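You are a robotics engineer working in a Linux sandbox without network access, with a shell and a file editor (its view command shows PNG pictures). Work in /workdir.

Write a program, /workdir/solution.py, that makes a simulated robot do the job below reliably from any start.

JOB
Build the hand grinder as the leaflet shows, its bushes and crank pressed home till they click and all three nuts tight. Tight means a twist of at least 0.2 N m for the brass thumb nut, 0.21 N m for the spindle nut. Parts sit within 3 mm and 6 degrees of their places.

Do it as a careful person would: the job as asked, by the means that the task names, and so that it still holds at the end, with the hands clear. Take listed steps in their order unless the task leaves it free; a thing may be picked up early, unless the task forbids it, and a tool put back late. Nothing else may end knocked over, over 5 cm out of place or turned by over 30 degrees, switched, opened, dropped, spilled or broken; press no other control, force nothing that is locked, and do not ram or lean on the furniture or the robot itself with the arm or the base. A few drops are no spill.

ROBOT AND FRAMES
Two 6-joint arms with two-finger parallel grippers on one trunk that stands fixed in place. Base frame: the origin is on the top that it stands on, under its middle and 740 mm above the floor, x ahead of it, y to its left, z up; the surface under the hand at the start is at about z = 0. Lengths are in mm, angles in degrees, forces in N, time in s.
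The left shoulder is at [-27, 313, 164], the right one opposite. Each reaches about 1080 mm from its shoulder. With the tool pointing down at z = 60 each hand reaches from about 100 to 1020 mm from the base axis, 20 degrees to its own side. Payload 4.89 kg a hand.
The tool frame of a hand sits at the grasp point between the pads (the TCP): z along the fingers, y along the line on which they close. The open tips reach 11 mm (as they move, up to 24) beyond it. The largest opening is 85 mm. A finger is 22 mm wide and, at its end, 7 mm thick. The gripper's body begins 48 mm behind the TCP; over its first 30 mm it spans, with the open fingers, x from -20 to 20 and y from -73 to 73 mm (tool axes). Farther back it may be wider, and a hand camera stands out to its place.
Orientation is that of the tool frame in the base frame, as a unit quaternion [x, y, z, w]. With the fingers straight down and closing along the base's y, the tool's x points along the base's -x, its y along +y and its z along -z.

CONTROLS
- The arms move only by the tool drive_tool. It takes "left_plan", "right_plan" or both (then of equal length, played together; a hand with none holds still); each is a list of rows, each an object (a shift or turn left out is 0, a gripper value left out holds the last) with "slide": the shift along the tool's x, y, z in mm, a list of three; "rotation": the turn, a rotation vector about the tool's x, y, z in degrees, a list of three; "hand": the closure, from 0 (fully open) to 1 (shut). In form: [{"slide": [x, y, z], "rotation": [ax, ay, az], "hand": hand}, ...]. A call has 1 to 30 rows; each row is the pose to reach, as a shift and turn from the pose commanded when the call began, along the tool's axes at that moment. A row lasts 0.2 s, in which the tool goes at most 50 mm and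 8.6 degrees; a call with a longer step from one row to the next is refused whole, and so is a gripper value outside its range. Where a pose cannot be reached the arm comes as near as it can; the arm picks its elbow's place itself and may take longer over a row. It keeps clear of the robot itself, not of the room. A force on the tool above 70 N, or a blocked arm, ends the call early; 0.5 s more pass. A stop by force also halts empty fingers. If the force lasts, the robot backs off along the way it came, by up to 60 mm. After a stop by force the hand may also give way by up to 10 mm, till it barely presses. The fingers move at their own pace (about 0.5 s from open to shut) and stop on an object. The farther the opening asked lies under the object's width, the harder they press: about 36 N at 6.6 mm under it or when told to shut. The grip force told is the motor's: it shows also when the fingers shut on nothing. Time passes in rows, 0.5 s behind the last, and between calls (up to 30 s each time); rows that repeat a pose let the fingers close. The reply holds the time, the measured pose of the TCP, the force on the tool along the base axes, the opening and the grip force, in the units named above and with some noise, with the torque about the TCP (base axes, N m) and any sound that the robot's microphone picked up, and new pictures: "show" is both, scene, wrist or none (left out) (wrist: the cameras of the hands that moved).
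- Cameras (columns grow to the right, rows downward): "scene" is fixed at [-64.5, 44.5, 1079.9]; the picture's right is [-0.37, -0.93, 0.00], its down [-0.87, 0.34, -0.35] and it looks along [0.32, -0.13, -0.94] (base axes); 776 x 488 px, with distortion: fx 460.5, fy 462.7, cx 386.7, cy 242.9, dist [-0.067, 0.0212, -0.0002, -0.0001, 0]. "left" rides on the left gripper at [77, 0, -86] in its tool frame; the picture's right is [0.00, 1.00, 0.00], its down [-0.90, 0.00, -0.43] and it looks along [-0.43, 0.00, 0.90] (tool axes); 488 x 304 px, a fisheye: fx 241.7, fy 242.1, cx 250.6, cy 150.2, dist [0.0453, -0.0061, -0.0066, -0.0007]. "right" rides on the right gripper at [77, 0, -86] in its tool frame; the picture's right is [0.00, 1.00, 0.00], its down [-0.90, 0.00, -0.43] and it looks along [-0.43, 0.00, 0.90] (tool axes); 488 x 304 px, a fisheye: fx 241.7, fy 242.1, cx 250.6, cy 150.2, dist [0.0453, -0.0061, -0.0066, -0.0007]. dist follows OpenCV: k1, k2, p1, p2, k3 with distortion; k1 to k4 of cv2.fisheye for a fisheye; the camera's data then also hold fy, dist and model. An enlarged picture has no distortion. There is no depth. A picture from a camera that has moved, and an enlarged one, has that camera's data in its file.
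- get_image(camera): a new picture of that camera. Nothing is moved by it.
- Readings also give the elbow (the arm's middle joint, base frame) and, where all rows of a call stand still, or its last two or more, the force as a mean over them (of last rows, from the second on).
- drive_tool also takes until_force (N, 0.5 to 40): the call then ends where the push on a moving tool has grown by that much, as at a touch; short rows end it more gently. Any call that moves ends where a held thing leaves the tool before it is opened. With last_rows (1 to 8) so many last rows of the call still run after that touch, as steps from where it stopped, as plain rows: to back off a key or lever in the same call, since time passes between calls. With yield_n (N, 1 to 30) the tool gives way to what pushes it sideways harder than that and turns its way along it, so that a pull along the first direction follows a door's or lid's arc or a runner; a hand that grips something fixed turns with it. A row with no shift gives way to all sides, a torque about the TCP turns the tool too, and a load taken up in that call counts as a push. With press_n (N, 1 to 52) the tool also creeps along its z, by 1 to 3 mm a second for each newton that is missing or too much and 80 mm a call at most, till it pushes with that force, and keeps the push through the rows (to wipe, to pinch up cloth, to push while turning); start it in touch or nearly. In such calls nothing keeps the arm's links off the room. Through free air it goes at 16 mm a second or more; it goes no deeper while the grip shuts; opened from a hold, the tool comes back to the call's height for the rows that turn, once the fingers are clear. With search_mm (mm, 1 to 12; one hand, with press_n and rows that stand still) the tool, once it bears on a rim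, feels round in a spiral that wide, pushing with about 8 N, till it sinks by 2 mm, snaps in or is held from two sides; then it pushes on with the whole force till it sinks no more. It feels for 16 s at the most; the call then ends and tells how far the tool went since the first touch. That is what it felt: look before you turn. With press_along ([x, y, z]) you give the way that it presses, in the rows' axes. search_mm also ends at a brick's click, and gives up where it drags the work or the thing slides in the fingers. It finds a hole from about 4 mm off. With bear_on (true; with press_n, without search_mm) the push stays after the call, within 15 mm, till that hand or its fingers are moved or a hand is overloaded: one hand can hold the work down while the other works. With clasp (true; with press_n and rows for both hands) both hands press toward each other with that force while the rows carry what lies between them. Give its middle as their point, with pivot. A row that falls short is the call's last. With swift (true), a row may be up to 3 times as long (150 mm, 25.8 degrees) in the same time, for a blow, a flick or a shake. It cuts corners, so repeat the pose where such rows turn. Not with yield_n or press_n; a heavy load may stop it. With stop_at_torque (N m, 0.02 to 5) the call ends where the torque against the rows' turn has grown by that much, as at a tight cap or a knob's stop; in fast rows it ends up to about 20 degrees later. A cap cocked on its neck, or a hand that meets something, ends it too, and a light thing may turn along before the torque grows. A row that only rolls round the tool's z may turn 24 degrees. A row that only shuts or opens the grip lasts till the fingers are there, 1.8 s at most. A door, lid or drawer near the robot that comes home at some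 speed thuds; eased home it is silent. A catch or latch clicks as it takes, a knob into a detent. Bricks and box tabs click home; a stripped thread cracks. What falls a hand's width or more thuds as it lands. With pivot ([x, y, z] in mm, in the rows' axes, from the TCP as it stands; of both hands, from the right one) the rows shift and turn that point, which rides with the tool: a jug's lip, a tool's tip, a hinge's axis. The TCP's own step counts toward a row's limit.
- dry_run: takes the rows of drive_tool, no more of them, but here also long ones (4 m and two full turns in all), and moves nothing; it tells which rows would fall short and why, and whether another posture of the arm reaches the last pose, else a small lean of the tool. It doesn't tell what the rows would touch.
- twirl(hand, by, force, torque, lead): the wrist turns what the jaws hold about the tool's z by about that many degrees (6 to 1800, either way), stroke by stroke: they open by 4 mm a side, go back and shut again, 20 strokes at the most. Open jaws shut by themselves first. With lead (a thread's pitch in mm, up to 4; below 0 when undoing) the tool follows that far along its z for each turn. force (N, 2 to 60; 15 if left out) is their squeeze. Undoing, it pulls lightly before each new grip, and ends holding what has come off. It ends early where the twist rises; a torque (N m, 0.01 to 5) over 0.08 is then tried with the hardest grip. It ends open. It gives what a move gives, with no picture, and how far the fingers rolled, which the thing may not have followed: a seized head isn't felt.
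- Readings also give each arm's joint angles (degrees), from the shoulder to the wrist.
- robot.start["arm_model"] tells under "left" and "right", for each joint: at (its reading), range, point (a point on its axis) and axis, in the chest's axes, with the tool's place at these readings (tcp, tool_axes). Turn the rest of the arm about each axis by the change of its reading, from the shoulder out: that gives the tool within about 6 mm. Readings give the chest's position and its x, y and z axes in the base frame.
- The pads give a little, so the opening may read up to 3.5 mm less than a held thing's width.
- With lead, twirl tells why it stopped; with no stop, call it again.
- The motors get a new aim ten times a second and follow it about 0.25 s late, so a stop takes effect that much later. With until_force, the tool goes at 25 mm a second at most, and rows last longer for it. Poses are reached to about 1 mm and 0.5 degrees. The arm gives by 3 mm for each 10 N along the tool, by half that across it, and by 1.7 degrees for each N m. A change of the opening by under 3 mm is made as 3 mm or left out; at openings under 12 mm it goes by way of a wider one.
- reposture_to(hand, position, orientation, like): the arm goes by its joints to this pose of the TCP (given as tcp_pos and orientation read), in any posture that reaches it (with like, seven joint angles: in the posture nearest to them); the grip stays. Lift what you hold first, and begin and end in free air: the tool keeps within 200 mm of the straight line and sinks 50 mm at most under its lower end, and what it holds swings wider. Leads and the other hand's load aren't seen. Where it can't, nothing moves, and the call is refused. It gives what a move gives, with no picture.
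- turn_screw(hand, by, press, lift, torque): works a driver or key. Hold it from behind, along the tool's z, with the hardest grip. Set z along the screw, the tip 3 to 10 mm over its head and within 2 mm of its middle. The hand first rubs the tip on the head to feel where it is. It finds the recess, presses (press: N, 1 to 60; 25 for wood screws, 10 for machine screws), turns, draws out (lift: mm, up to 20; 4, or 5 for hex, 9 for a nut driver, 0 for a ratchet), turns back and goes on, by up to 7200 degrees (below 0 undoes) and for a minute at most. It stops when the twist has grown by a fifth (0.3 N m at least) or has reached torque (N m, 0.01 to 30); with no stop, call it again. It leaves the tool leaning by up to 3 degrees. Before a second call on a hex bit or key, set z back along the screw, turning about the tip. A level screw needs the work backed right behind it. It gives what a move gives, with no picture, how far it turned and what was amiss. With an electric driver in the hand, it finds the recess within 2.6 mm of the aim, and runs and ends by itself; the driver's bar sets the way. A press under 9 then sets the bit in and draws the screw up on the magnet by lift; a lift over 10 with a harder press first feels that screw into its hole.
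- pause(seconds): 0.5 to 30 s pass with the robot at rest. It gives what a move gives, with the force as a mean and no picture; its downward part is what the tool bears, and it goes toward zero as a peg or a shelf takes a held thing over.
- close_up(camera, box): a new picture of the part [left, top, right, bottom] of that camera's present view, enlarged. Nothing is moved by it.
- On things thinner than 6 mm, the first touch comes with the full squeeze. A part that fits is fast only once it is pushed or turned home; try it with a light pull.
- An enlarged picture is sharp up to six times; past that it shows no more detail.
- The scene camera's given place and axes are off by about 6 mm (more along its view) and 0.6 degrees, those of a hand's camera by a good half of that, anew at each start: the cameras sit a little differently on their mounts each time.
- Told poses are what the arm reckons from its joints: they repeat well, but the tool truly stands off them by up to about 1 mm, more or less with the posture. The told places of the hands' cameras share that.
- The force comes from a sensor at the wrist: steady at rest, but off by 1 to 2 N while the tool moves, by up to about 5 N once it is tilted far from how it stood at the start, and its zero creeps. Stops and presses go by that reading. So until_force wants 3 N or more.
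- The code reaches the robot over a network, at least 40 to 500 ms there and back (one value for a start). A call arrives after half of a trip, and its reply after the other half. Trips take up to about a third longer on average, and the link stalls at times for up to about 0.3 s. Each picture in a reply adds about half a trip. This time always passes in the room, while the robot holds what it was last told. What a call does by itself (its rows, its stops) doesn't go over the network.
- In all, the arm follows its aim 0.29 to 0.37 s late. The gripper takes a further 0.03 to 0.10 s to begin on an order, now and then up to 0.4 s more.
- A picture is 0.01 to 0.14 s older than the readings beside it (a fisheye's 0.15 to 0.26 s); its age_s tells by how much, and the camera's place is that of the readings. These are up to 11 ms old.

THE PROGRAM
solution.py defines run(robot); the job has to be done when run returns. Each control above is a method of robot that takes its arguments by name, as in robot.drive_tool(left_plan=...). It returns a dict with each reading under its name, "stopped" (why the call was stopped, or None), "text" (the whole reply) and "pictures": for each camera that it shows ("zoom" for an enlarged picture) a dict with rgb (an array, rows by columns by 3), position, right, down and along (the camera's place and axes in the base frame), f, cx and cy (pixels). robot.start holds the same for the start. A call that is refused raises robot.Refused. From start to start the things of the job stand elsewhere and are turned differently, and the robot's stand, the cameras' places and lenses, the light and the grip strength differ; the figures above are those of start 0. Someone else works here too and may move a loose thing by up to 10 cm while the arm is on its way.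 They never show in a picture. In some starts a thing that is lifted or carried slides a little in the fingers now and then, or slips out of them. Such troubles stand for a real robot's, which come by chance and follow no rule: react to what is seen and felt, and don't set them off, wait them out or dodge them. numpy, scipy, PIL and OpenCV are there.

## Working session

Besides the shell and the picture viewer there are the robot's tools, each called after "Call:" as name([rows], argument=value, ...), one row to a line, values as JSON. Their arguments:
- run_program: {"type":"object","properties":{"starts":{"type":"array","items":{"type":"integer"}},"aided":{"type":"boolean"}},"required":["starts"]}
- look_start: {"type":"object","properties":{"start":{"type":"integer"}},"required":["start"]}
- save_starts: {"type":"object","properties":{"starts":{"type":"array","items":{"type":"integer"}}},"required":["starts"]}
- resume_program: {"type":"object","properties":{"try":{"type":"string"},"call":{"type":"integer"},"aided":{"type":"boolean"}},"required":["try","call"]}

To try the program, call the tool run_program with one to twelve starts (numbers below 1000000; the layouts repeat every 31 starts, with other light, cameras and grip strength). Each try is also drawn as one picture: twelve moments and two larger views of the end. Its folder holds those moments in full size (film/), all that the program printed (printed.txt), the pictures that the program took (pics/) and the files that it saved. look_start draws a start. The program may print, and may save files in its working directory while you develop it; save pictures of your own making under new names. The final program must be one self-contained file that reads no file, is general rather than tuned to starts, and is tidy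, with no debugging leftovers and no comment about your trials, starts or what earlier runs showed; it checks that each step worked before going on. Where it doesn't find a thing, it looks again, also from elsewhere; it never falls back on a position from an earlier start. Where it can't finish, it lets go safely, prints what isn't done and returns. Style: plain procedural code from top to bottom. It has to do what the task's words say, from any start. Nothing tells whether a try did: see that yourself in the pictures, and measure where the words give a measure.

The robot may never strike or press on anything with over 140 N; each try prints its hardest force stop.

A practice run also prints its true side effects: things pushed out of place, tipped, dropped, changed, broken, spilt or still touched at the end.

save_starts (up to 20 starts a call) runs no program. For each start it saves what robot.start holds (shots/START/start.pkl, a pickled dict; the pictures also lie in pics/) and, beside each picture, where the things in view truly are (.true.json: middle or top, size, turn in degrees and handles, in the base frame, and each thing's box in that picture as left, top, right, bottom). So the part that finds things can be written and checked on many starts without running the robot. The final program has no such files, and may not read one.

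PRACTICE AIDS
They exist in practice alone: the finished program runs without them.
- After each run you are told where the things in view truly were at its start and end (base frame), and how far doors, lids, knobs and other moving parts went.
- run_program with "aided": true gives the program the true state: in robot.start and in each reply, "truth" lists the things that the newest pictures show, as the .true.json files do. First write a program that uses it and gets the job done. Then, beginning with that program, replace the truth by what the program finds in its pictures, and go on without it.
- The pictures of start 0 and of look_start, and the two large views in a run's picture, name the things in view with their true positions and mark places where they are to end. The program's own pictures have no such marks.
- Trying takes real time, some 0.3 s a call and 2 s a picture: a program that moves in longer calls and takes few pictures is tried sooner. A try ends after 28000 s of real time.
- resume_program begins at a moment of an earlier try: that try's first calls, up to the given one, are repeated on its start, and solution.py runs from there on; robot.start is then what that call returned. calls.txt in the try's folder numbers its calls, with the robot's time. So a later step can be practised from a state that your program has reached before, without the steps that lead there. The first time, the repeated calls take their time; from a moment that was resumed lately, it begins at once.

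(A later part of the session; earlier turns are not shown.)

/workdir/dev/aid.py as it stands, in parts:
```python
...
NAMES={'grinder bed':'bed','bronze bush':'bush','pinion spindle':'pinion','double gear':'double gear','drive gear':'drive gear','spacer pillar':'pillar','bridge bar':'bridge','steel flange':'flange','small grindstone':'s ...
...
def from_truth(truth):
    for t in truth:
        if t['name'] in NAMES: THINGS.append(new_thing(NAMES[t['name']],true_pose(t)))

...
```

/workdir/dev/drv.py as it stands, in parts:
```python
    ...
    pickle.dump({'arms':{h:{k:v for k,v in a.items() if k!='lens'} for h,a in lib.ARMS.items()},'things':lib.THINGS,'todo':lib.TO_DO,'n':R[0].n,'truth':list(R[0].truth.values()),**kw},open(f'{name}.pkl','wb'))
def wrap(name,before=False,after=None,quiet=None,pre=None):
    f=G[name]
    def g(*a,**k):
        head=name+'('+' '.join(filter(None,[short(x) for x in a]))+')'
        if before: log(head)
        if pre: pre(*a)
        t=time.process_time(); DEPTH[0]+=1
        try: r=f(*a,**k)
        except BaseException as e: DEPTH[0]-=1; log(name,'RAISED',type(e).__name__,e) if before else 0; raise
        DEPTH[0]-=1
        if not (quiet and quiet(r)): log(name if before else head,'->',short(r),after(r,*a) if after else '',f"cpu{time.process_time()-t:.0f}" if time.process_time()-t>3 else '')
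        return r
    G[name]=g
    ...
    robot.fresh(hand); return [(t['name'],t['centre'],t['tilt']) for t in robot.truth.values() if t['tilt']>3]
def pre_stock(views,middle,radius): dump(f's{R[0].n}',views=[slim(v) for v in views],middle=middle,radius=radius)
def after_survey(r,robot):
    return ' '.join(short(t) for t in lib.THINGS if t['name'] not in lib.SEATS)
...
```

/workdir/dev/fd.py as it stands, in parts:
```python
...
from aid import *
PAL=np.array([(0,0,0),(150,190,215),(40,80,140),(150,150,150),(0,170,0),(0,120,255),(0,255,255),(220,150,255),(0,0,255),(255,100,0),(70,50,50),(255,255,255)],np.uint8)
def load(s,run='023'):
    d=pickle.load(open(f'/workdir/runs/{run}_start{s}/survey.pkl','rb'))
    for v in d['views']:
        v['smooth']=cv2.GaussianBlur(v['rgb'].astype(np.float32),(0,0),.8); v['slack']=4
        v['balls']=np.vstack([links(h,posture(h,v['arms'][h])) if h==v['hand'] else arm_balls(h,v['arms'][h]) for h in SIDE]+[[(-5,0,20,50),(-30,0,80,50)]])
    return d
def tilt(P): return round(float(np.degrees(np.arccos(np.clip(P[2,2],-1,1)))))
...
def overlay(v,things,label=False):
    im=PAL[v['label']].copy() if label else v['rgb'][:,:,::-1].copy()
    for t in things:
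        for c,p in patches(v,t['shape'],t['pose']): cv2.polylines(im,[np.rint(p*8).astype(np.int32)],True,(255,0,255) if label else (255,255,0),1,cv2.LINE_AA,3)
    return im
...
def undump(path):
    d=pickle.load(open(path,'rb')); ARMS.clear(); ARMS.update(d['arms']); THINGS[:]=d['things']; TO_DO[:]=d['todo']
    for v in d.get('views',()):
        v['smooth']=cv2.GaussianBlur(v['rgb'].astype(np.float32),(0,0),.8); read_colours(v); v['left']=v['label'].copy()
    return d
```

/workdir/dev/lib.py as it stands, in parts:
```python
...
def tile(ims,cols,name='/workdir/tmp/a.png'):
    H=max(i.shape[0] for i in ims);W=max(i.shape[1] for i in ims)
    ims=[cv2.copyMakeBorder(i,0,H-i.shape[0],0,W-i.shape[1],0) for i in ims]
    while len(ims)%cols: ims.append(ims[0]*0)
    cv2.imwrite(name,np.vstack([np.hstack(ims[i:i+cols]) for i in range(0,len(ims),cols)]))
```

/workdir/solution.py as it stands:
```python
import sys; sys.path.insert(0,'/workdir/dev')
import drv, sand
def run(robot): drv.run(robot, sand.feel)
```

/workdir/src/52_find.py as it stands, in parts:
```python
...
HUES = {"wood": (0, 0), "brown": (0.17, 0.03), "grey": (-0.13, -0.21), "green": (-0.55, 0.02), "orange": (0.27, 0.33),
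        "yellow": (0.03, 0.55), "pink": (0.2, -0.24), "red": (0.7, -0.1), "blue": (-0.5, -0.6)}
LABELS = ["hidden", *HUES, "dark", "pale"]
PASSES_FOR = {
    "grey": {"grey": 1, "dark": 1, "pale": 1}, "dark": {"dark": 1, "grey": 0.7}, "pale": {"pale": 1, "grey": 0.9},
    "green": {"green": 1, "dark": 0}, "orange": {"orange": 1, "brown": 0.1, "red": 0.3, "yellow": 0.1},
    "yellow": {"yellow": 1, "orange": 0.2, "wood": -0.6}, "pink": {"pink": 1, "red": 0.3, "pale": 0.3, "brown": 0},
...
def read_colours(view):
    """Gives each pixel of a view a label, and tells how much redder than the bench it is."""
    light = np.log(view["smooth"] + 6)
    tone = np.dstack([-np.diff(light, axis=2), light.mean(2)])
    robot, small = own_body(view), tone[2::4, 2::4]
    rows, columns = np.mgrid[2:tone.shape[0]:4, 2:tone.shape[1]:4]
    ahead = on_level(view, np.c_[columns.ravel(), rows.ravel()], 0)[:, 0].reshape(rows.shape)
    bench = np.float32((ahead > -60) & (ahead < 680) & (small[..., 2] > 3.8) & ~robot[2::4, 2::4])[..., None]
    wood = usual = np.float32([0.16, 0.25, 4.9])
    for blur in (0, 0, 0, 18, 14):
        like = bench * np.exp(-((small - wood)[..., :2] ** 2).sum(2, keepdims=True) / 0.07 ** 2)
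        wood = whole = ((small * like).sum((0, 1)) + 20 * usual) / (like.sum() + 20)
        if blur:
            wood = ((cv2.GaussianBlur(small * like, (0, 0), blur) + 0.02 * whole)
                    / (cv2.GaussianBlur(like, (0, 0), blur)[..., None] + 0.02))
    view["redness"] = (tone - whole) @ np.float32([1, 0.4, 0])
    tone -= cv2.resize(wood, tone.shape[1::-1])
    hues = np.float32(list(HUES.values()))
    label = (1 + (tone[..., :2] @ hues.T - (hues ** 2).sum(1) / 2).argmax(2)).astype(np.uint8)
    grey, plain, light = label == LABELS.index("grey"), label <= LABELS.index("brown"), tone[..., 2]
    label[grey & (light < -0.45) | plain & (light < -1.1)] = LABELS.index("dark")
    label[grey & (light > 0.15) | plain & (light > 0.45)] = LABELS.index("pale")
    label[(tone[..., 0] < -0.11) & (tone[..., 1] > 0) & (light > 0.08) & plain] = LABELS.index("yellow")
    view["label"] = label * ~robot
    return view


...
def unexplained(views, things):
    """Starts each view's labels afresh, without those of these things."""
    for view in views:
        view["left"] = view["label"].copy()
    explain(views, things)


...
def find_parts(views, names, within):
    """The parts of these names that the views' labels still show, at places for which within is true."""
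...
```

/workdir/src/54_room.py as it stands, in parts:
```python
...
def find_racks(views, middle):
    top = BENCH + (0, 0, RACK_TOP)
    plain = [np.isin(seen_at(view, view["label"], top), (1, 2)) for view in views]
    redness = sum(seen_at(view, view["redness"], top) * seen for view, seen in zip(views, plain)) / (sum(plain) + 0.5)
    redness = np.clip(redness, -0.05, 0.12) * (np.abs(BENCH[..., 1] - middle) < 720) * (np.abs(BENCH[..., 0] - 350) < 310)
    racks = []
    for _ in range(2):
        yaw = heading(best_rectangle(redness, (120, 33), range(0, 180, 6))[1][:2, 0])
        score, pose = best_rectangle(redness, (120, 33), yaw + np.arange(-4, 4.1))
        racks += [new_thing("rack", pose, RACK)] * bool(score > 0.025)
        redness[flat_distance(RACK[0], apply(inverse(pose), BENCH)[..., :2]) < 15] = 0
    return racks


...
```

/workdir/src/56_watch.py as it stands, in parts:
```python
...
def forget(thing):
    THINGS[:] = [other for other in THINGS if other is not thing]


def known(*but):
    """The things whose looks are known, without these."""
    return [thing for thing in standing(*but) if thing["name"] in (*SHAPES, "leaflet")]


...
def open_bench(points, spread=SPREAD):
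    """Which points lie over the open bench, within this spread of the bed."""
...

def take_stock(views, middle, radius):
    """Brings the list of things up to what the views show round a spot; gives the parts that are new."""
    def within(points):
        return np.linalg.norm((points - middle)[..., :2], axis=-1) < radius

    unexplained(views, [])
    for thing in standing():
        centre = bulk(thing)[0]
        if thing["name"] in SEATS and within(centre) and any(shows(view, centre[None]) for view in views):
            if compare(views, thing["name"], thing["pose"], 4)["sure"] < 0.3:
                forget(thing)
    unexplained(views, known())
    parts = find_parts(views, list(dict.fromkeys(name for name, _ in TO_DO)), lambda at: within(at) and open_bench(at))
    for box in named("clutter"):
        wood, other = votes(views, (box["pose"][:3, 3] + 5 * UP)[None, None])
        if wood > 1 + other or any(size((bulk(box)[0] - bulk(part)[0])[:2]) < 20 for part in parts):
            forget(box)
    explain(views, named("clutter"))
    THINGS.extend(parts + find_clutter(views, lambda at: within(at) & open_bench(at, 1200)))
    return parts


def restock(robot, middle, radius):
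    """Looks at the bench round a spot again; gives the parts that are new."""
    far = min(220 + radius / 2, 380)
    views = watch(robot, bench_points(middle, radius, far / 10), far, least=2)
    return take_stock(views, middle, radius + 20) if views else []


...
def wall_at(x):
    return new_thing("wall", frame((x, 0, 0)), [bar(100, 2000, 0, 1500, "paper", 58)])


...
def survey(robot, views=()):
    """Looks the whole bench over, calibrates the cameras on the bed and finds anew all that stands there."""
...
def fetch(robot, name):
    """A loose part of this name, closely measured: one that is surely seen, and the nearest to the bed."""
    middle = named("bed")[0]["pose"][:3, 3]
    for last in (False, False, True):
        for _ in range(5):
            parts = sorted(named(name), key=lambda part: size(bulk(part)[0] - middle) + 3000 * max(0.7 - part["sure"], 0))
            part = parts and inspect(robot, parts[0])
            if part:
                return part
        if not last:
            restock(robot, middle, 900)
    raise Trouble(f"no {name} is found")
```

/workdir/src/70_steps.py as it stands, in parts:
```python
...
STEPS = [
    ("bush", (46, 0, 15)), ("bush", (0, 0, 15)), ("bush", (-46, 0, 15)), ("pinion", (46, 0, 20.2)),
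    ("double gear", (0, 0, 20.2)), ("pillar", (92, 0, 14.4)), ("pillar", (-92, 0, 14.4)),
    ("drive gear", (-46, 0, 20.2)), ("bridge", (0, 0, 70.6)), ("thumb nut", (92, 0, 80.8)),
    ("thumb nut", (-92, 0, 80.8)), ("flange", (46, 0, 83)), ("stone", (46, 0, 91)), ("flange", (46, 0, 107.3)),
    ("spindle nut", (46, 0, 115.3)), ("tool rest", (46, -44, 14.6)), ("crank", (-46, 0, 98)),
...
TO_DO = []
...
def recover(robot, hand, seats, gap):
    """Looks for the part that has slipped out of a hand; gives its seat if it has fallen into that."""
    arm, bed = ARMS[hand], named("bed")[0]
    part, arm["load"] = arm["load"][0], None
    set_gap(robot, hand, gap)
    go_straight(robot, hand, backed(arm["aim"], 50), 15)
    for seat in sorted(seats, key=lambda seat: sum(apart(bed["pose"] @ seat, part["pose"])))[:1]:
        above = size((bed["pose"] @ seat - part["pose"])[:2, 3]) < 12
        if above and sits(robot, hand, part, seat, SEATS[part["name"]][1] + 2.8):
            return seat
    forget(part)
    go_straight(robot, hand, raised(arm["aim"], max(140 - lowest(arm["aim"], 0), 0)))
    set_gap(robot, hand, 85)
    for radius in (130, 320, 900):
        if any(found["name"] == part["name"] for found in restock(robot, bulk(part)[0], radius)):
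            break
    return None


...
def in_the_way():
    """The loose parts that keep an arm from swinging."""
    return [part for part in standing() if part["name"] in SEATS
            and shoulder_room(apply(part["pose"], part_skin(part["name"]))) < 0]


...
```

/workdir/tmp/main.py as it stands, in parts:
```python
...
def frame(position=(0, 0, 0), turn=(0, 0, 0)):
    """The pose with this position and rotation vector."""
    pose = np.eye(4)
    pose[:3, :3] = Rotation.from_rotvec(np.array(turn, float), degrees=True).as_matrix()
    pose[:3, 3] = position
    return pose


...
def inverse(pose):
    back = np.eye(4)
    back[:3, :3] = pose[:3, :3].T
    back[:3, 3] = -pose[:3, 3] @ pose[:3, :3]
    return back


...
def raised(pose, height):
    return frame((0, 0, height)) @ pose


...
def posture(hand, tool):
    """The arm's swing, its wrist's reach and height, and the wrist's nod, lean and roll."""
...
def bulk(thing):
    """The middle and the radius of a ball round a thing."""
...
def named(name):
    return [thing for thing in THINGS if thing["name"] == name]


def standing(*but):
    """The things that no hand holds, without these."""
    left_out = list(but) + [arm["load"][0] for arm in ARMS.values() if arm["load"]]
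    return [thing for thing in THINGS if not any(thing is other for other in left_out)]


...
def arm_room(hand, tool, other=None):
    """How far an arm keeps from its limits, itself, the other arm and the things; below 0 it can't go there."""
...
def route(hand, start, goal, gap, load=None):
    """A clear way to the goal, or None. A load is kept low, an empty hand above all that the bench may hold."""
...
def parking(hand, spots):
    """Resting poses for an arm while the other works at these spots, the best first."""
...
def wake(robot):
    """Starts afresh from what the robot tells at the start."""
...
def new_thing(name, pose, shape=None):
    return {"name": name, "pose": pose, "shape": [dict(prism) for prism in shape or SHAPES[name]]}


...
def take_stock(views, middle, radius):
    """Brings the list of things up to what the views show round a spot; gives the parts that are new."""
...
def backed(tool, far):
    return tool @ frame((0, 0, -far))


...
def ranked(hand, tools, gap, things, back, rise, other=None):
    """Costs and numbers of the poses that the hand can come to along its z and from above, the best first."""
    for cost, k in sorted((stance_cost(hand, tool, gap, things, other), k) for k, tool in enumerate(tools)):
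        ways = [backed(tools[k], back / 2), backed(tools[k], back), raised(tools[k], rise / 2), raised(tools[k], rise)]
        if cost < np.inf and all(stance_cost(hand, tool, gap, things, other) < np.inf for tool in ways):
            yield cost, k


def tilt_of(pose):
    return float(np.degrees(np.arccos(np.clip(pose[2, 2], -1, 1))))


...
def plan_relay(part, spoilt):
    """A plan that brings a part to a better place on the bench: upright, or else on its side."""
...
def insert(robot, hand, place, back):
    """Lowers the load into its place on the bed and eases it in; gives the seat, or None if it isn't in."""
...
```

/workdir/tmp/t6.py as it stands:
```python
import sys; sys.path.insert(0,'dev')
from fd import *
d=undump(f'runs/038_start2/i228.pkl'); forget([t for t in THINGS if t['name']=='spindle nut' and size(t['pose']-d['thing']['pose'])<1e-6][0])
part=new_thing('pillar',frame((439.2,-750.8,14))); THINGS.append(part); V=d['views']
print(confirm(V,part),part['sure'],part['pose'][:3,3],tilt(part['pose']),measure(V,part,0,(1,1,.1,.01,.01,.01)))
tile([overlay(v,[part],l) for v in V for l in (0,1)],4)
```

View /workdir/tmp/a.png

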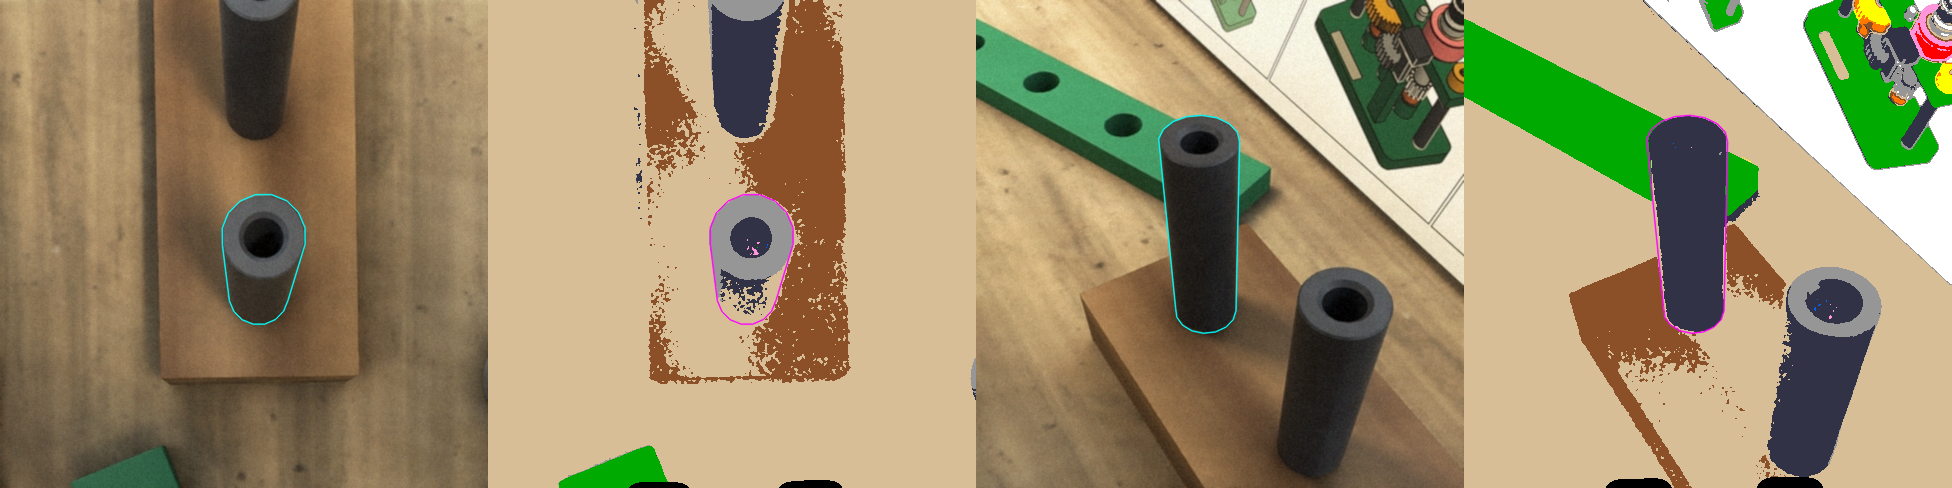

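```bash
cd /workdir; cat > tmp/t7.py <<'E'
import sys; sys.path.insert(0,'dev')
from fd import *
import glob,re
for r in sys.argv[1:]:
    f=min(glob.glob(f'runs/{r}/s[0-9]*.pkl'),key=lambda f:int(re.findall(r's(\d+)\.pkl',f)[0]))
    d=undump(f); THINGS[:]=[t for t in THINGS if t['name'] not in SEATS]
    parts=take_stock(d['views'],d['middle'],d['radius'])
    from collections import Counter
    need=Counter(n for n,_ in STEPS); out=[]
    for n in need:
        ps=sorted((p for p in parts if p['name']==n),key=lambda p:-p['sure'])
        if n in('pillar','spindle nut','tool rest','double gear','pinion','flange') or len(ps)!=need[n] or min(p['sure'] for p in ps)<0.6: out.append(n[:6]+' '+'/'.join(f"{p['sure']:.2f}"[1:]+('t' if tilt(p['pose'])>5 else '') for p in ps)+('!' if len(ps)<need[n] else ''))
    print(r,len(named('clutter')),'; '.join(out),flush=True)
E
R1="033_start1 034_start3 034_start4 034_start8 034_start12"; R2="038_start0 038_start2 038_start5 038_start7 038_start19"
python tmp/t7.py $R1 > tmp/o1 & python tmp/t7.py $R2 > tmp/o2; wait; cat tmp/o1 tmp/o2; cp -r src tmp/src_bak
python - <<'E'
def sub(f,a,b):
    s=open(f).read(); assert s.count(a)==1,(f,a,s.count(a)); open(f,'w').write(s.replace(a,b))
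sub('src/52_find.py','LABELS = ["hidden", *HUES, "dark", "pale"]','LABELS = ["hidden", "shade", *HUES, "dark", "pale"]')
sub('src/52_find.py','''"grey": {"grey": 1, "dark": 1, "pale": 1}, "dark": {"dark": 1, "grey": 0.7}, "pale": {"pale": 1, "grey": 0.9},
    "green": {"green": 1, "dark": 0},''','''"grey": {"grey": 1, "dark": 1, "pale": 1, "shade": 0}, "dark": {"dark": 1, "grey": 0.7, "shade": 0.4},
    "pale": {"pale": 1, "grey": 0.9}, "green": {"green": 1, "dark": 0},''')
sub('src/52_find.py','label = (1 + (tone','label = (2 + (tone')
sub('src/52_find.py','''    label[grey & (light < -0.45) | plain''','''    label[plain & (light < -0.7)] = LABELS.index("shade")
    label[grey & (light < -0.45) | plain''')
sub('src/54_room.py','top), (1, 2)) for view','top), (1, 2, 3)) for view')
sub('dev/fd.py','PAL=np.array([(0,0,0),','PAL=np.array([(0,0,0),(90,110,120),')
E
echo; python tmp/t7.py $R1 > tmp/o1 & python tmp/t7.py $R2 > tmp/o2; wait; cat tmp/o1 tmp/o2; python tmp/t6.py
```

```text
033_start1 10 pinion .84; double .95/.80/.56; pillar .71/.64; flange .91/.91; spindl .77; tool r .71
034_start3 9 pinion .79; double .97/.66/.49t; pillar .66/.63; thumb  .96/.94/.49t; flange .92/.89; spindl .78; tool r .69
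034_start4 12 pinion .78; double .96; pillar .55/.50; thumb  .96/.60t/.44; flange .91/.91; spindl .79; tool r .47; crank .77/.57
034_start8 9 pinion .63; double .97/.76t/.51/.50t; pillar .53!; thumb  .98/.93/.43t; flange .95/.91; spindl .68/.41; tool r .56
034_start12 9 pinion .67; double .90/.42t; pillar .71/.67; thumb  .96/.95/.40t; flange .88/.87; spindl .88; tool r .62
038_start0 11 bush .96/.93/.90/.50t; pinion .74; double .91t/.47; pillar .59/.54/.51t; flange .88/.83; spindl .80; tool r .55/.54t
038_start2 10 bush .93/.77/.72/.57t/.45/.44t; pinion .81; double .91/.61; pillar .52/.45; thumb  .98/.96/.67t; flange .92/.89; spindl .74; tool r .61
038_start5 11 pinion .87t; double .94/.69t/.49t; pillar .68/.66; drive  .49; thumb  .96/.95/.50t; flange .86/.86; spindl .81; tool r .57
038_start7 8 bush .96/.93/.90/.44t; pinion .66; double .92/.66t/.55t/.41t; pillar .60/.56/.55t; drive  .52; thumb  .88/.83/.53t; flange .94/.91; spindl .85; tool r .55
038_start19 13 pinion .81; double .94/.84/.49t; pillar .71/.68; flange .92/.87; spindl .81/.61; tool r .68; crank .80/.50t

033_start1 11 pinion .85; double .94/.84/.59t; pillar .81/.79; flange .92/.91; spindl .88; tool r .77
034_start3 10 pinion .82; double .98/.74/.52t; pillar .84/.78; thumb  .96/.95/.52t; flange .92/.89; spindl .83; tool r .76
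034_start4 12 pinion .82; double .96/.65t; pillar .70/.49; thumb  .96/.60t/.44; flange .91/.91; spindl .89; tool r .50; crank .75/.57
034_start8 9 pinion !; double .97/.79t/.57t/.51t; pillar .75/.51/.49; thumb  .98/.94/.40t; flange .95/.91; spindl .78/.55; tool r .61
034_start12 9 pinion .71; double .90/.44t; pillar .80/.78; thumb  .96/.95/.45t; flange .88/.87; spindl .94; tool r .68
038_start0 11 bush .96/.94/.89/.49t; pinion .78; double .92t/.51t; pillar .75/.74/.67t; flange .88/.83; spindl .88/.43; tool r .64/.59t
038_start2 9 bush .92/.77/.72/.56t/.41t; pinion .81; double .91/.74/.42t; pillar .64/.55; thumb  .98/.97/.67t; flange .92/.90; spindl .85; tool r .72t/.71
038_start5 11 pinion .88t; double .95/.75t/.51t; pillar .82/.79; drive  .51; thumb  .96/.94/.50t; flange .87/.86; spindl .85; tool r .66
038_start7 8 bush .95/.93/.90/.43t; pinion .68; double .94/.73t/.55t/.55; pillar .79/.75; drive  .56; thumb  .88/.86/.55t; flange .94/.91; spindl .90/.48t; tool r .60/.57t
038_start19 13 pinion .84; double .94/.86/.52t; pillar .84/.81; flange .92/.87; spindl .90/.74; tool r .72; crank .79/.50t
True 0.4164891154329575 [ 435.304 -747.647   21.886] 0 0.8001282777324903
```

```bash
cd /workdir; python - <<'E'
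def sub(f,a,b):
    s=open(f).read(); assert s.count(a)==1,(f,a,s.count(a)); open(f,'w').write(s.replace(a,b))
sub('src/52_find.py','"shade": 0.4}','"shade": 0.2}')
sub('src/56_watch.py','''def take_stock(views, middle, radius):
    """Brings the list of things up to what the views show round a spot; gives the parts that are new."""
''','''def take_stock(views, middle, radius, wanted=()):
    """Brings the list of things up to what the views show round a spot; gives the parts that are new.

    What is doubtful is first taken for one of the wanted parts.
    """
''')
sub('src/56_watch.py','''["sure"] < 0.3:
                forget(thing)
    unexplained(views, known())
    parts = find_parts(views, list(dict.fromkeys(name for name, _ in TO_DO)), lambda at: within(at) and open_bench(at))
''','''["sure"] < 0.3 or wanted and thing["sure"] < 0.6:
                forget(thing)
    unexplained(views, known())
    parts = [part for names in (wanted, list(dict(TO_DO)))
             for part in find_parts(views, names, lambda at: within(at) and open_bench(at))]
''')
sub('src/56_watch.py','def restock(robot, middle, radius):','def restock(robot, middle, radius, wanted=()):')
sub('src/56_watch.py','take_stock(views, middle, radius + 20) if','take_stock(views, middle, radius + 20, wanted) if')
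sub('src/56_watch.py','restock(robot, middle, 900)','restock(robot, middle, 900, [name])')
sub('src/70_steps.py','restock(robot, bulk(part)[0], radius)):','restock(robot, bulk(part)[0], radius, [part["name"]])):')
sub('dev/drv.py','def pre_stock(views,middle,radius)','def pre_stock(views,middle,radius,*_)')
E
cat > tmp/t8.py <<'E'
import sys; sys.path.insert(0,'dev')
from fd import *
import glob,json
def truth(s):
    T={}
    for t in (pickle.load(open(f'runs/023_start{s}/survey.pkl','rb'))['truth'] if glob.glob(f'runs/023_start{s}/survey.pkl') else []): T[t['name'],tuple(t['centre'])]=t
    for f in glob.glob(f'shots/{s}/pics/*.true.json'):
        j=json.load(open(f))
        for t in (j if isinstance(j,list) else j.get('things',j.get('truth',[]))): T[t['name'],tuple(t['centre'])]=t
    return list(T.values())
class R: pass
def scene(s):
    r=R(); r.start=pickle.load(open(f'shots/{s}/start.pkl','rb')); wake(r); TO_DO[:]=STEPS
    T=truth(s); from_truth([t for t in T if t['tilt']<3]); by=named('bed')[0]['pose'][1,3]
    for t in THINGS: t['sure']=1
    THINGS.extend([wall_at(748)]+[new_thing("leaflet",frame((630,by,0))@frame((48*k,0,132),(0,70*k,0)),LEAF) for k in(-1,1)])
    for a in ARMS.values(): a['slack']=1.5
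    return T
if __name__=='__main__':
  for s in map(int,sys.argv[1:]):
    T=scene(s); print(s,[round(posture(h,ARMS[h]['aim'])[0]) for h in SIDE],sorted({t['name'] for t in T if t['name'] not in NAMES}))
    for p in in_the_way():
        t0=time.time(); pl=plan_relay(p,[])
        if not pl: print('  ',p['name'],p['pose'][:2,3],'NOPLAN'); continue
        h=pl['hand']; old=ARMS[OTHER[h]]['aim']; ARMS[OTHER[h]]['aim']=parking(OTHER[h],[p['pose'][:3,3],pl['seats'][0][:3,3]])[0]
        tool=pl['pose']@pl['grip']; r1=route(h,ARMS[h]['aim'],backed(tool,pl['back']),pl['width']+12)
        o=ARMS[h]['aim']; ARMS[h].update(aim=raised(tool,24),load=(p,inverse(pl['grip'])))
        tools=[seat@pl['grip'] for seat in pl['seats']]
        r2=[bool(route(h,ARMS[h]['aim'],raised(tools[k],30),pl['width'],ARMS[h]['load'])) for _,k in islice(ranked(h,tools,pl['width']+8,standing(),pl['back'],30),3)]
        print('  ',p['name'],p['pose'][:2,3],h,round(pl['cost']),round(180-tilt_of(tool)),np.round(posture(h,tool)),round(arm_room(h,tool)),bool(r1),r2,f'{time.time()-t0:.0f}s')
        ARMS[h].update(aim=o,load=None); ARMS[OTHER[h]]['aim']=old
E
python tmp/t8.py 5 7 11 17 18 2 13
```

```text
5 [41, 0] []
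   drive gear [133. 537.] left 95 38 [ 99. 260. 268.  37. -10. -13.] 27 True [True] 6s
7 [15, 25] []
   drive gear [198. 534.] right 81 25 [ 68. 882. 297. -13.  22. -59.] 11 True [True, True, True] 8s
   pinion [222. 300.] left 58 12 [  1. 217. 326.  12.  -2. -10.] 24 True [True, True, True] 14s
   pinion [222. 299.] left 59 12 [  5. 209. 326.  12.   0.   1.] 22 True [True, True, True] 13s
   pinion [223. 300.] left 58 12 [  5. 210. 326.  12.   0.   1.] 23 True [True, True, True] 13s
11 [-5, 12] []
   drive gear [218. 419.] left 47 12 [ 34. 168. 314.   8.  -9. -51.] 6 True [True, True, True] 7s
17 [-29, -14] []
   pinion [206. 335.] left 42 12 [  3. 178. 326.   8.  -9. -48.] 13 True [True, True, True] 7s
   tool rest [ 172. -315.] right 62 12 [  6. 168. 335.   9.  -8. -41.] 8 True [True, True, True] 6s
18 [-26, -20] []
   drive gear [250. 379.] left 42 12 [ 23. 213. 314.  11.  -4. -21.] 18 True [True, True, True] 6s
2 [-29, -88] []
13 [-42, -17] []
```

```bash
cd /workdir; printf "import sys; sys.path.insert(0,'/workdir/dev')\nimport drv\ndef run(robot): drv.run(robot)\n" > solution.py
```

```text
(no output)
```

Call:
run_program(starts=[5,13,17,11], aided=true)

```text
start 5: the program ran to its end; ended at 149 s after 82 calls; force stops 0; side effects: none; picture: runs/040_start5/film.png
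truly, at the start (base frame, mm): grinder bed middle [174.0, 181.0, 49.0], turned -27.0 degrees; drive gear middle [133.0, 537.0, 46.0], turned -112.0 degrees; double gear middle [319.0, 614.0, 34.0], turned -162.0 degrees; pinion spindle middle [496.0, 311.0, 12.0], turned -69.0 degrees; spacer pillar middle [376.0, -18.0, 50.0], turned -72.0 degrees; spacer pillar middle [394.0, -70.0, 50.0], turned -72.0 degrees; bridge bar middle [423.0, 177.0, 5.0], turned -98.0 degrees; small grindstone middle [66.0, -113.0, 8.0], turned -120.0 degrees; steel flange middle [543.0, -194.0, 4.0], turned -118.0 degrees; tool rest middle [172.0, 15.0, 42.0], turned 143.0 degrees; bronze bush middle [266.0, 347.0, 11.0], turned 30.0 degrees; bronze bush middle [295.0, 493.0, 11.0], turned -112.0 degrees; bronze bush middle [362.0, 133.0, 11.0], turned 38.0 degrees; brass thumb nut middle [266.0, -51.0, 7.0], turned -97.0 degrees; brass thumb nut middle [364.0, -302.0, 7.0], turned 137.0 degrees; spindle nut middle [250.0, 31.0, 8.0], turned 132.0 degrees
truly, at the end (base frame, mm): grinder bed middle [174.0, 181.0, 49.0], turned -27.0 degrees; drive gear middle [133.0, 537.0, 46.0], turned -112.0 degrees; double gear middle [319.0, 614.0, 34.0], turned -162.0 degrees; pinion spindle middle [496.0, 311.0, 12.0], turned -69.0 degrees; spacer pillar middle [376.0, -18.0, 50.0], turned -72.0 degrees; spacer pillar middle [394.0, -70.0, 50.0], turned -72.0 degrees; bridge bar middle [423.0, 177.0, 5.0], turned -98.0 degrees; small grindstone middle [66.0, -113.0, 8.0], turned -120.0 degrees; steel flange middle [543.0, -194.0, 4.0], turned -118.0 degrees; tool rest middle [172.0, 15.0, 42.0], turned 143.0 degrees; bronze bush middle [266.0, 347.0, 11.0], turned 30.0 degrees; bronze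 bush middle [295.0, 493.0, 11.0], turned -112.0 degrees; bronze bush middle [362.0, 133.0, 11.0], turned 38.0 degrees; brass thumb nut middle [266.0, -51.0, 7.0], turned -97.0 degrees; brass thumb nut middle [364.0, -302.0, 7.0], turned 137.0 degrees; spindle nut middle [250.0, 31.0, 8.0], turned 132.0 degrees
Traceback (most recent call last):
  File "/workdir/dev/drv.py", line 113, in run
    try: (main or lib.run)(R[0])
         ~~~~~~~~~~~~~~~~~^^^^^^
  File "/workdir/tmp/main.py", line 2132, in run
    survey(robot, look_at_feet(robot))
    ~~~~~~^^^^^^^^^^^^^^^^^^^^^^^^^^^^
  File "/workdir/dev/drv.py", line 68, in g
    if not (quiet and quiet(r)): log(name if before else head,'->',short(r),after(r,*a) if after else '',f"cpu{time.process_time()-t:.0f}" if time.process_time()-t>3 else '')
                                                                            ~~~~~^^^^^^
TypeError: after_survey() takes 2 positional arguments but 3 were given

todo 17 robot 148s real 133s cpu 34s pics 25

start 13: the program ran to its end; ended at 156 s after 87 calls; force stops 0; side effects: none; picture: runs/040_start13/film.png
truly, at the start (base frame, mm): grinder bed middle [193.0, -187.0, 49.0], turned -100.0 degrees; drive gear middle [200.0, 99.0, 46.0], turned 42.0 degrees; double gear middle [340.0, 412.0, 31.0], turned 138.0 degrees; pinion spindle middle [158.0, 177.0, 12.0], turned 56.0 degrees; spacer pillar middle [462.0, -226.0, 50.0], turned -98.0 degrees; spacer pillar middle [454.0, -280.0, 50.0], turned -98.0 degrees; bridge bar middle [395.0, 14.0, 5.0], turned 120.0 degrees; steel flange middle [301.0, -497.0, 4.0], turned -42.0 degrees; small grindstone middle [337.0, -394.0, 8.0], turned -67.0 degrees; steel flange middle [628.0, -415.0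, 4.0], turned -71.0 degrees; tool rest middle [473.0, -508.0, 42.0], turned -18.0 degrees; bronze bush middle [233.0, 274.0, 11.0], turned -87.0 degrees; bronze bush middle [295.0, -60.0, 11.0], turned -77.0 degrees; bronze bush middle [435.0, 255.0, 11.0], turned 83.0 degrees; brass thumb nut middle [440.0, -162.0, 7.0], turned -136.0 degrees; brass thumb nut middle [352.0, -282.0, 7.0], turned 8.0 degrees
truly, at the end (base frame, mm): grinder bed middle [193.0, -187.0, 49.0], turned -100.0 degrees; drive gear middle [200.0, 99.0, 46.0], turned 42.0 degrees; double gear middle [340.0, 412.0, 31.0], turned 138.0 degrees; pinion spindle middle [158.0, 177.0, 12.0], turned 56.0 degrees; spacer pillar middle [462.0, -226.0, 50.0], turned -98.0 degrees; spacer pillar middle [454.0, -280.0, 50.0], turned -98.0 degrees; bridge bar middle [395.0, 14.0, 5.0], turned 120.0 degrees; steel flange middle [301.0, -497.0, 4.0], turned -42.0 degrees; small grindstone middle [337.0, -394.0, 8.0], turned -67.0 degrees; steel flange middle [628.0, -415.0, 4.0], turned -71.0 degrees; tool rest middle [473.0, -508.0, 42.0], turned -18.0 degrees; bronze bush middle [233.0, 274.0, 11.0], turned -87.0 degrees; bronze bush middle [295.0, -60.0, 11.0], turned -77.0 degrees; bronze bush middle [435.0, 255.0, 11.0], turned 83.0 degrees; brass thumb nut middle [440.0, -162.0, 7.0], turned -136.0 degrees; brass thumb nut middle [352.0, -282.0, 7.0], turned 8.0 degrees
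Traceback (most recent call last):
  File "/workdir/dev/drv.py", line 113, in run
    try: (main or lib.run)(R[0])
         ~~~~~~~~~~~~~~~~~^^^^^^
  File "/workdir/tmp/main.py", line 2132, in run
    survey(robot, look_at_feet(robot))
    ~~~~~~^^^^^^^^^^^^^^^^^^^^^^^^^^^^
  File "/workdir/dev/drv.py", line 68, in g
    if not (quiet and quiet(r)): log(name if before else head,'->',short(r),after(r,*a) if after else '',f"cpu{time.process_time()-t:.0f}" if time.process_time()-t>3 else '')
                                                                            ~~~~~^^^^^^
TypeError: after_survey() takes 2 positional arguments but 3 were given

todo 17 robot 156s real 138s cpu 37s pics 24

start 17: the program ran to its end; ended at 127 s after 85 calls; force stops 0; side effects: none; picture: runs/040_start17/film.png
truly, at the start (base frame, mm): grinder bed middle [304.0, -36.0, 49.0], turned -89.0 degrees; drive gear middle [320.0, 248.0, 46.0], turned -156.0 degrees; double gear middle [197.0, 154.0, 34.0], turned -101.0 degrees; pinion spindle middle [206.0, 335.0, 56.0], turned -75.0 degrees; spacer pillar middle [437.0, -252.0, 50.0], turned -92.0 degrees; spacer pillar middle [436.0, -307.0, 50.0], turned -92.0 degrees; bridge bar middle [420.0, -44.0, 5.0], turned -102.0 degrees; steel flange middle [572.0, -260.0, 4.0], turned 166.0 degrees; small grindstone middle [383.0, -553.0, 8.0], turned 54.0 degrees; steel flange middle [207.0, -156.0, 4.0], turned -173.0 degrees; tool rest middle [172.0, -315.0, 42.0], turned -133.0 degrees; bronze bush middle [207.0, 20.0, 11.0], turned 9.0 degrees; bronze bush middle [286.0, 384.0, 11.0], turned 156.0 degrees; bronze bush middle [108.0, 41.0, 11.0], turned 21.0 degrees; brass thumb nut middle [290.0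, -238.0, 7.0], turned -146.0 degrees; brass thumb nut middle [272.0, -510.0, 7.0], turned -64.0 degrees
truly, at the end (base frame, mm): grinder bed middle [304.0, -36.0, 49.0], turned -89.0 degrees; drive gear middle [320.0, 248.0, 46.0], turned -156.0 degrees; double gear middle [197.0, 154.0, 34.0], turned -101.0 degrees; pinion spindle middle [206.0, 335.0, 56.0], turned -75.0 degrees; spacer pillar middle [437.0, -252.0, 50.0], turned -92.0 degrees; spacer pillar middle [436.0, -307.0, 50.0], turned -92.0 degrees; bridge bar middle [420.0, -44.0, 5.0], turned -102.0 degrees; steel flange middle [572.0, -260.0, 4.0], turned 166.0 degrees; small grindstone middle [383.0, -553.0, 8.0], turned 54.0 degrees; steel flange middle [207.0, -156.0, 4.0], turned -173.0 degrees; tool rest middle [172.0, -315.0, 42.0], turned -133.0 degrees; bronze bush middle [207.0, 20.0, 11.0], turned 9.0 degrees; bronze bush middle [286.0, 384.0, 11.0], turned 156.0 degrees; bronze bush middle [108.0, 41.0, 11.0], turned 21.0 degrees; brass thumb nut middle [290.0, -238.0, 7.0], turned -146.0 degrees; brass thumb nut middle [272.0, -510.0, 7.0], turned -64.0 degrees
Traceback (most recent call last):
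  File "/workdir/dev/drv.py", line 113, in run
    try: (main or lib.run)(R[0])
         ~~~~~~~~~~~~~~~~~^^^^^^
  File "/workdir/tmp/main.py", line 2132, in run
    survey(robot, look_at_feet(robot))
    ~~~~~~^^^^^^^^^^^^^^^^^^^^^^^^^^^^
  File "/workdir/dev/drv.py", line 68, in g
    if not (quiet and quiet(r)): log(name if before else head,'->',short(r),after(r,*a) if after else '',f"cpu{time.process_time()-t:.0f}" if time.process_time()-t>3 else '')
                                                                            ~~~~~^^^^^^
TypeError: after_survey() takes 2 positional arguments but 3 were given

todo 17 robot 127s real 116s cpu 33s pics 23

start 11: the program ran to its end; ended at 151 s after 89 calls; force stops 0; side effects: none; picture: runs/040_start11/film.png
truly, at the start (base frame, mm): grinder bed middle [187.0, 93.0, 49.0], turned -86.0 degrees; drive gear middle [218.0, 419.0, 46.0], turned -123.0 degrees; double gear middle [519.0, 334.0, 34.0], turned 172.0 degrees; pinion spindle middle [307.0, 242.0, 56.0], turned 105.0 degrees; spacer pillar middle [446.0, -146.0, 50.0], turned -87.0 degrees; spacer pillar middle [449.0, -201.0, 50.0], turned -87.0 degrees; bridge bar middle [458.0, 74.0, 5.0], turned -81.0 degrees; steel flange middle [532.0, -212.0, 4.0], turned 61.0 degrees; small grindstone middle [351.0, -275.0, 8.0], turned 146.0 degrees; steel flange middle [648.0, -269.0, 4.0], turned 10.0 degrees; tool rest middle [289.0, -390.0, 42.0], turned 152.0 degrees; bronze bush middle [542.0, 462.0, 11.0], turned 67.0 degrees; bronze bush middle [229.0, 325.0, 11.0], turned 77.0 degrees; bronze bush middle [309.0, 359.0, 11.0], turned 18.0 degrees; brass thumb nut middle [187.0, -92.0, 7.0], turned 149.0 degrees; brass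 thumb nut middle [293.0, 102.0, 7.0], turned -46.0 degrees
truly, at the end (base frame, mm): grinder bed middle [187.0, 93.0, 49.0], turned -86.0 degrees; drive gear middle [218.0, 419.0, 46.0], turned -123.0 degrees; double gear middle [519.0, 334.0, 34.0], turned 172.0 degrees; pinion spindle middle [307.0, 242.0, 56.0], turned 105.0 degrees; spacer pillar middle [446.0, -146.0, 50.0], turned -87.0 degrees; spacer pillar middle [449.0, -201.0, 50.0], turned -87.0 degrees; bridge bar middle [458.0, 74.0, 5.0], turned -81.0 degrees; steel flange middle [532.0, -212.0, 4.0], turned 61.0 degrees; small grindstone middle [351.0, -275.0, 8.0], turned 146.0 degrees; steel flange middle [648.0, -269.0, 4.0], turned 10.0 degrees; tool rest middle [289.0, -390.0, 42.0], turned 152.0 degrees; bronze bush middle [542.0, 462.0, 11.0], turned 67.0 degrees; bronze bush middle [229.0, 325.0, 11.0], turned 77.0 degrees; bronze bush middle [309.0, 359.0, 11.0], turned 18.0 degrees; brass thumb nut middle [187.0, -92.0, 7.0], turned 149.0 degrees; brass thumb nut middle [293.0, 102.0, 7.0], turned -46.0 degrees
Traceback (most recent call last):
  File "/workdir/dev/drv.py", line 113, in run
    try: (main or lib.run)(R[0])
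         ~~~~~~~~~~~~~~~~~^^^^^^
  File "/workdir/tmp/main.py", line 2132, in run
    survey(robot, look_at_feet(robot))
    ~~~~~~^^^^^^^^^^^^^^^^^^^^^^^^^^^^
  File "/workdir/dev/drv.py", line 68, in g
    if not (quiet and quiet(r)): log(name if before else head,'->',short(r),after(r,*a) if after else '',f"cpu{time.process_time()-t:.0f}" if time.process_time()-t>3 else '')
                                                                            ~~~~~^^^^^^
TypeError: after_survey() takes 2 positional arguments but 3 were given

todo 17 robot 151s real 135s cpu 33s pics 26
```

```bash
cd /workdir; python - <<'E'
def sub(f,a,b):
    s=open(f).read(); assert s.count(a)==1,(f,a,s.count(a)); open(f,'w').write(s.replace(a,b))
sub('dev/drv.py','def after_survey(r,robot):','def after_survey(r,robot,*_):')
sub('dev/drv.py',"after(r,*a) if after else ''","safely(after,r,*a) if after else ''")
sub('dev/drv.py',"def wrap(name,","def safely(f,*a):\n    try: return f(*a)\n    except Exception as e: return 'HOOKFAIL '+repr(e)\ndef wrap(name,")
sub('dev/drv.py',"if pre: pre(*a)","if pre: safely(pre,*a)")
E
for s in 5 13 17 11; do grep -v "^ \|Traceback\|TypeError\|^$" runs/040_start$s/log.txt | sed -e 's/\.[0-9]\([, ]\)/\1/g' -e 's/ t0 y[-0-9]*//g' | cut -c1-750; done
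```

```text
[0 0s] look_at_feet() 
[5 4s]  watch(76pts 460 2views 3) -> 3views   
[8 9s]  watch(76pts 460 3views 3) -> 4views   
[8 9s] look_at_feet -> 4views stone(66,-118,-0)s0.76 drive gear(135,535,-0)s0.86 thumb nut(363,-304,-0)s0.98 bush(267,343,-0)s0.98 bush(297,490,0)s0.92 double gear(322,612,-0)s0.96 double gear(-14,-610,0)s0.54 flange(128,-252,0)s0.91 pillar(130,408,8 t90 y-92)s0.44 cpu4 
[8 9s] survey(4views) 
[22 34s]   DRY  row 4, 5, 6, 7, 8, 9 (row 4: the arm would meet the robot's body; short by 21 mm and 6 degrees; another posture of th 
[28 46s]  watch(290pts 460 4views 8) -> 10views    !1 travels failed, first r(150,-173,151 t110 y-90)
[28 46s]  find_bed(10views) -> bed(179,186,-0)s0.94   
[43 84s]  watch(360pts 460 10views 4) -> 13views  cpu3 
[61 112s]  calibrate(left bed(179,186,-0)s0.94) -> True [ 0 -2.   2.8] [ 0  -0.03  0.15] (177,189,-0)  
[82 148s]  calibrate(right bed(177,189,-0)s0.94) -> True [-1  0 -0.5] [0.09 0.54 0.26] (178,189,-0)  
[82 148s]  take_stock(13views [180, 186, 0] 1300) -> [bridge(422,174,0)s0.87 stone(65,-113,-0)s0.79 crank(429,-179,22)s0.70 drive gear(133,536,0)s0.51 thumb nut(265,-52,0)s0.96 thumb nut(640,613,12 t90 y180)s0.44 thumb nut(363,-302,0)s0.95 bush(294,491,0)s0.96 bush(264,346,0)s0.97 bush(361,133,0)s0.92 double gear(668,642,2 t32 y-145)s0.66 double gear(319,612,-0)s0.96 double gear(670,-325,2 t32 y170)s0.51 pinion(475,358,19 t98 y112)s0.83 tool rest(170,13,0)s0.74 pillar(375,-18,22)s0.74 pillar(393,-70,22)s0.72 flange(544,-196,0)s0.87 flange(129,-249,0)s0.87 spindle nut(248,29,0)s0.85]  cpu16 
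[0 0s] look_at_feet() 
[5 4s]  watch(76pts 460 2views 3) -> 3views   
[8 8s]  watch(76pts 460 3views 3) -> 4views   
[8 8s] look_at_feet -> 4views bridge(225,-194,0)s0.82 stone(337,-395,0)s0.88 thumb nut(351,-284,0)s0.96 bush(229,273,-0)s0.98 double gear(335,401,0)s0.75 pinion(120,216,19 t98 y130)s0.84 flange(302,-498,-0)s0.92 spindle nut(255,-387,0)s0.65 cpu4 
[8 8s] survey(4views) 
[34 62s]  watch(290pts 460 4views 8) -> 11views   
[34 62s]  find_bed(11views) -> bed(202,-187,0)s0.89   
[45 92s]  watch(360pts 460 11views 4) -> 12views  cpu3 
[64 118s]  calibrate(right bed(202,-187,0)s0.89) -> True [1 0 0.3] [-0.05 -0.02  0.02] (201,-188,0)  
[87 156s]  calibrate(left bed(201,-188,0)s0.89) -> True [ 3.   0 -0.4] [0.17 0.   0.17] (201,-188,0)  
[87 156s]  take_stock(12views [202, -187, 0] 1300) -> [bridge(394,12,0)s0.81 stone(337,-393,0)s0.91 crank(435,-394,22)s0.77 drive gear(201,99,-0)s0.65 thumb nut(440,-162,-0)s0.99 thumb nut(351,-282,0)s0.97 thumb nut(641,409,12 t90 y158)s0.60 bush(434,254,0)s0.94 bush(293,-60,0)s0.80 bush(234,273,0)s0.92 double gear(679,469,2 t32 y170)s0.67 double gear(345,412,6 t32 y-135)s0.64 double gear(664,-525,2 t32 y155)s0.47 pinion(125,218,19 t98 y130)s0.81 tool rest(473,-507,0)s0.51 flange(628,-415,0)s0.90 flange(301,-498,-0)s0.91 pillar(454,-280,22)s0.70 spindle nut(256,-385,-0)s0.83 pillar(462,-225,22)s0.73]  cpu19 
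[0 0s] look_at_feet() 
[5 4s]  watch(76pts 460 2views 3) -> 3views   
[8 6s]  watch(76pts 460 3views 3) -> 4views   
[8 6s] look_at_feet -> 4views drive gear(324,249,0)s0.80 thumb nut(293,-240,0)s0.97 thumb nut(274,-510,0)s0.96 bush(289,389,-0)s0.97 double gear(198,154,0)s0.98 double gear(58,333,0)s0.43 tool rest(176,-317,-0)s0.85 flange(211,-158,-0)s0.47 spindle nut(295,-386,-0)s0.90 pinion(209,339,0)s0.88 cpu4 
[8 6s] survey(4views) 
[29 44s]  watch(290pts 460 4views 8) -> 9views   
[29 44s]  find_bed(9views) -> bed(315,-39,0)s0.75   
[44 77s]  watch(386pts 460 9views 4) -> 11views  cpu4 
[64 100s]  calibrate(right bed(315,-39,0)s0.75) -> True [-1 -2 -1.6] [ 0.11  0.35 -0.12] (313,-36,0)  
[85 127s]  calibrate(left bed(313,-36,0)s0.75) -> True [-1  0  7.4] [ 0.05 -0.03 -0.02] (313,-36,0)  
[85 127s]  take_stock(11views [316, -39, 0] 1300) -> [bridge(420,-44,0)s0.90 stone(384,-554,0)s0.65 crank(433,-422,22)s0.77 drive gear(321,248,-0)s0.78 thumb nut(290,-238,-0)s0.97 thumb nut(270,-509,0)s0.95 bush(208,19,-0)s0.95 bush(109,41,-0)s0.95 bush(286,384,-0)s0.92 double gear(672,477,2 t32 y-167)s0.85 double gear(200,154,0)s0.95 tool rest(173,-315,-0)s0.85 pinion(208,335,0)s0.77 pillar(445,-307,0)s0.67 flange(209,-157,-0)s0.90 spindle nut(638,-544,-0)s0.50 flange(574,-260,0)s0.90 spindle nut(291,-384,-0)s0.94 pillar(438,-252,20)s0.77]  cpu14 
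[0 0s] look_at_feet() 
[5 4s]  watch(76pts 460 2views 3) -> 3views   
[8 8s]  watch(76pts 460 3views 3) -> 4views   
[8 8s] look_at_feet -> 4views stone(356,-276,-0)s0.66 drive gear(216,419,0)s0.68 bush(306,359,-0)s0.93 bush(226,325,-0)s0.90 tool rest(294,-389,0)s0.77 pinion(306,241,0)s0.84 cpu3 
[8 8s] survey(4views) 
[18 26s]   DRY row 4, 5, 6, 7, 8, 9, 10 (row 4: the arm would meet the robot's body; short by 11 mm and 3 degrees; another posture of 
[29 49s]  watch(290pts 460 4views 8) -> 9views    !1 travels failed, first l(205,160,151 t110 y90)
[29 49s]  find_bed(9views) -> bed(197,93,-0)s0.89   
[50 94s]  watch(359pts 460 9views 4) -> 14views  cpu3 
[68 118s]  calibrate(left bed(197,93,-0)s0.89) -> True [-2  0  2.7] [-0.19  0   0.24] (195,93,-0)  
[89 151s]  calibrate(right bed(195,93,-0)s0.89) -> True [ 0 -3 -0.4] [0.28 0.16 0.08] (195,93,-0)   !2 travels failed, first r(130,70,202 t180 y21)
[89 151s]  take_stock(14views [197, 94, 0] 1300) -> [bridge(459,74,0)s0.76 stone(351,-276,0)s0.80 crank(247,800,22 t141 y-60)s0.52 crank(455,-316,24)s0.73 drive gear(219,418,-0)s0.68 thumb nut(642,514,12 t90 y180)s0.67 thumb nut(293,102,0)s0.92 thumb nut(186,-92,-0)s0.92 bush(542,462,0)s0.95 bush(309,358,0)s0.93 bush(229,325,0)s0.94 bush(390,342,7 t76 y-130)s0.57 double gear(678,529,2 t32 y-152)s0.80 double gear(519,332,0)s0.94 double gear(648,-427,0)s0.53 tool rest(288,-391,0)s0.73 pinion(307,241,-0)s0.76 pillar(449,-202,20)s0.76 flange(533,-212,0)s0.90 pillar(197,404,8 t90 y-2)s0.44 flange(648,-269,0)s0.88 spindle nut(279,-87,0)s0.89 pillar(445,-147,20)s0.75]  cpu15 
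```

```bash
cd /workdir; cat > tmp/t9.py <<'E'
import sys; sys.path.insert(0,'dev')
from fd import *
d=undump('runs/040_start13/s87.pkl'); V=d['views'][:4]
unexplained(V,[]); THINGS[:]=[]
f=find_parts(V,['bed','bridge'],lambda a:True); print([(t['name'],t['pose'][:2,3],t['sure']) for t in f])
tile([cv2.resize(overlay(v,f,l),None,fx=.7,fy=.7) for l in(0,1) for v in V],4)
E
python tmp/t9.py
```

```text
[('bridge', array([394.858,  12.831]), np.float64(0.6890489798973156)), ('bridge', array([ 224.604, -196.772]), np.float64(0.815122512929251))]
```

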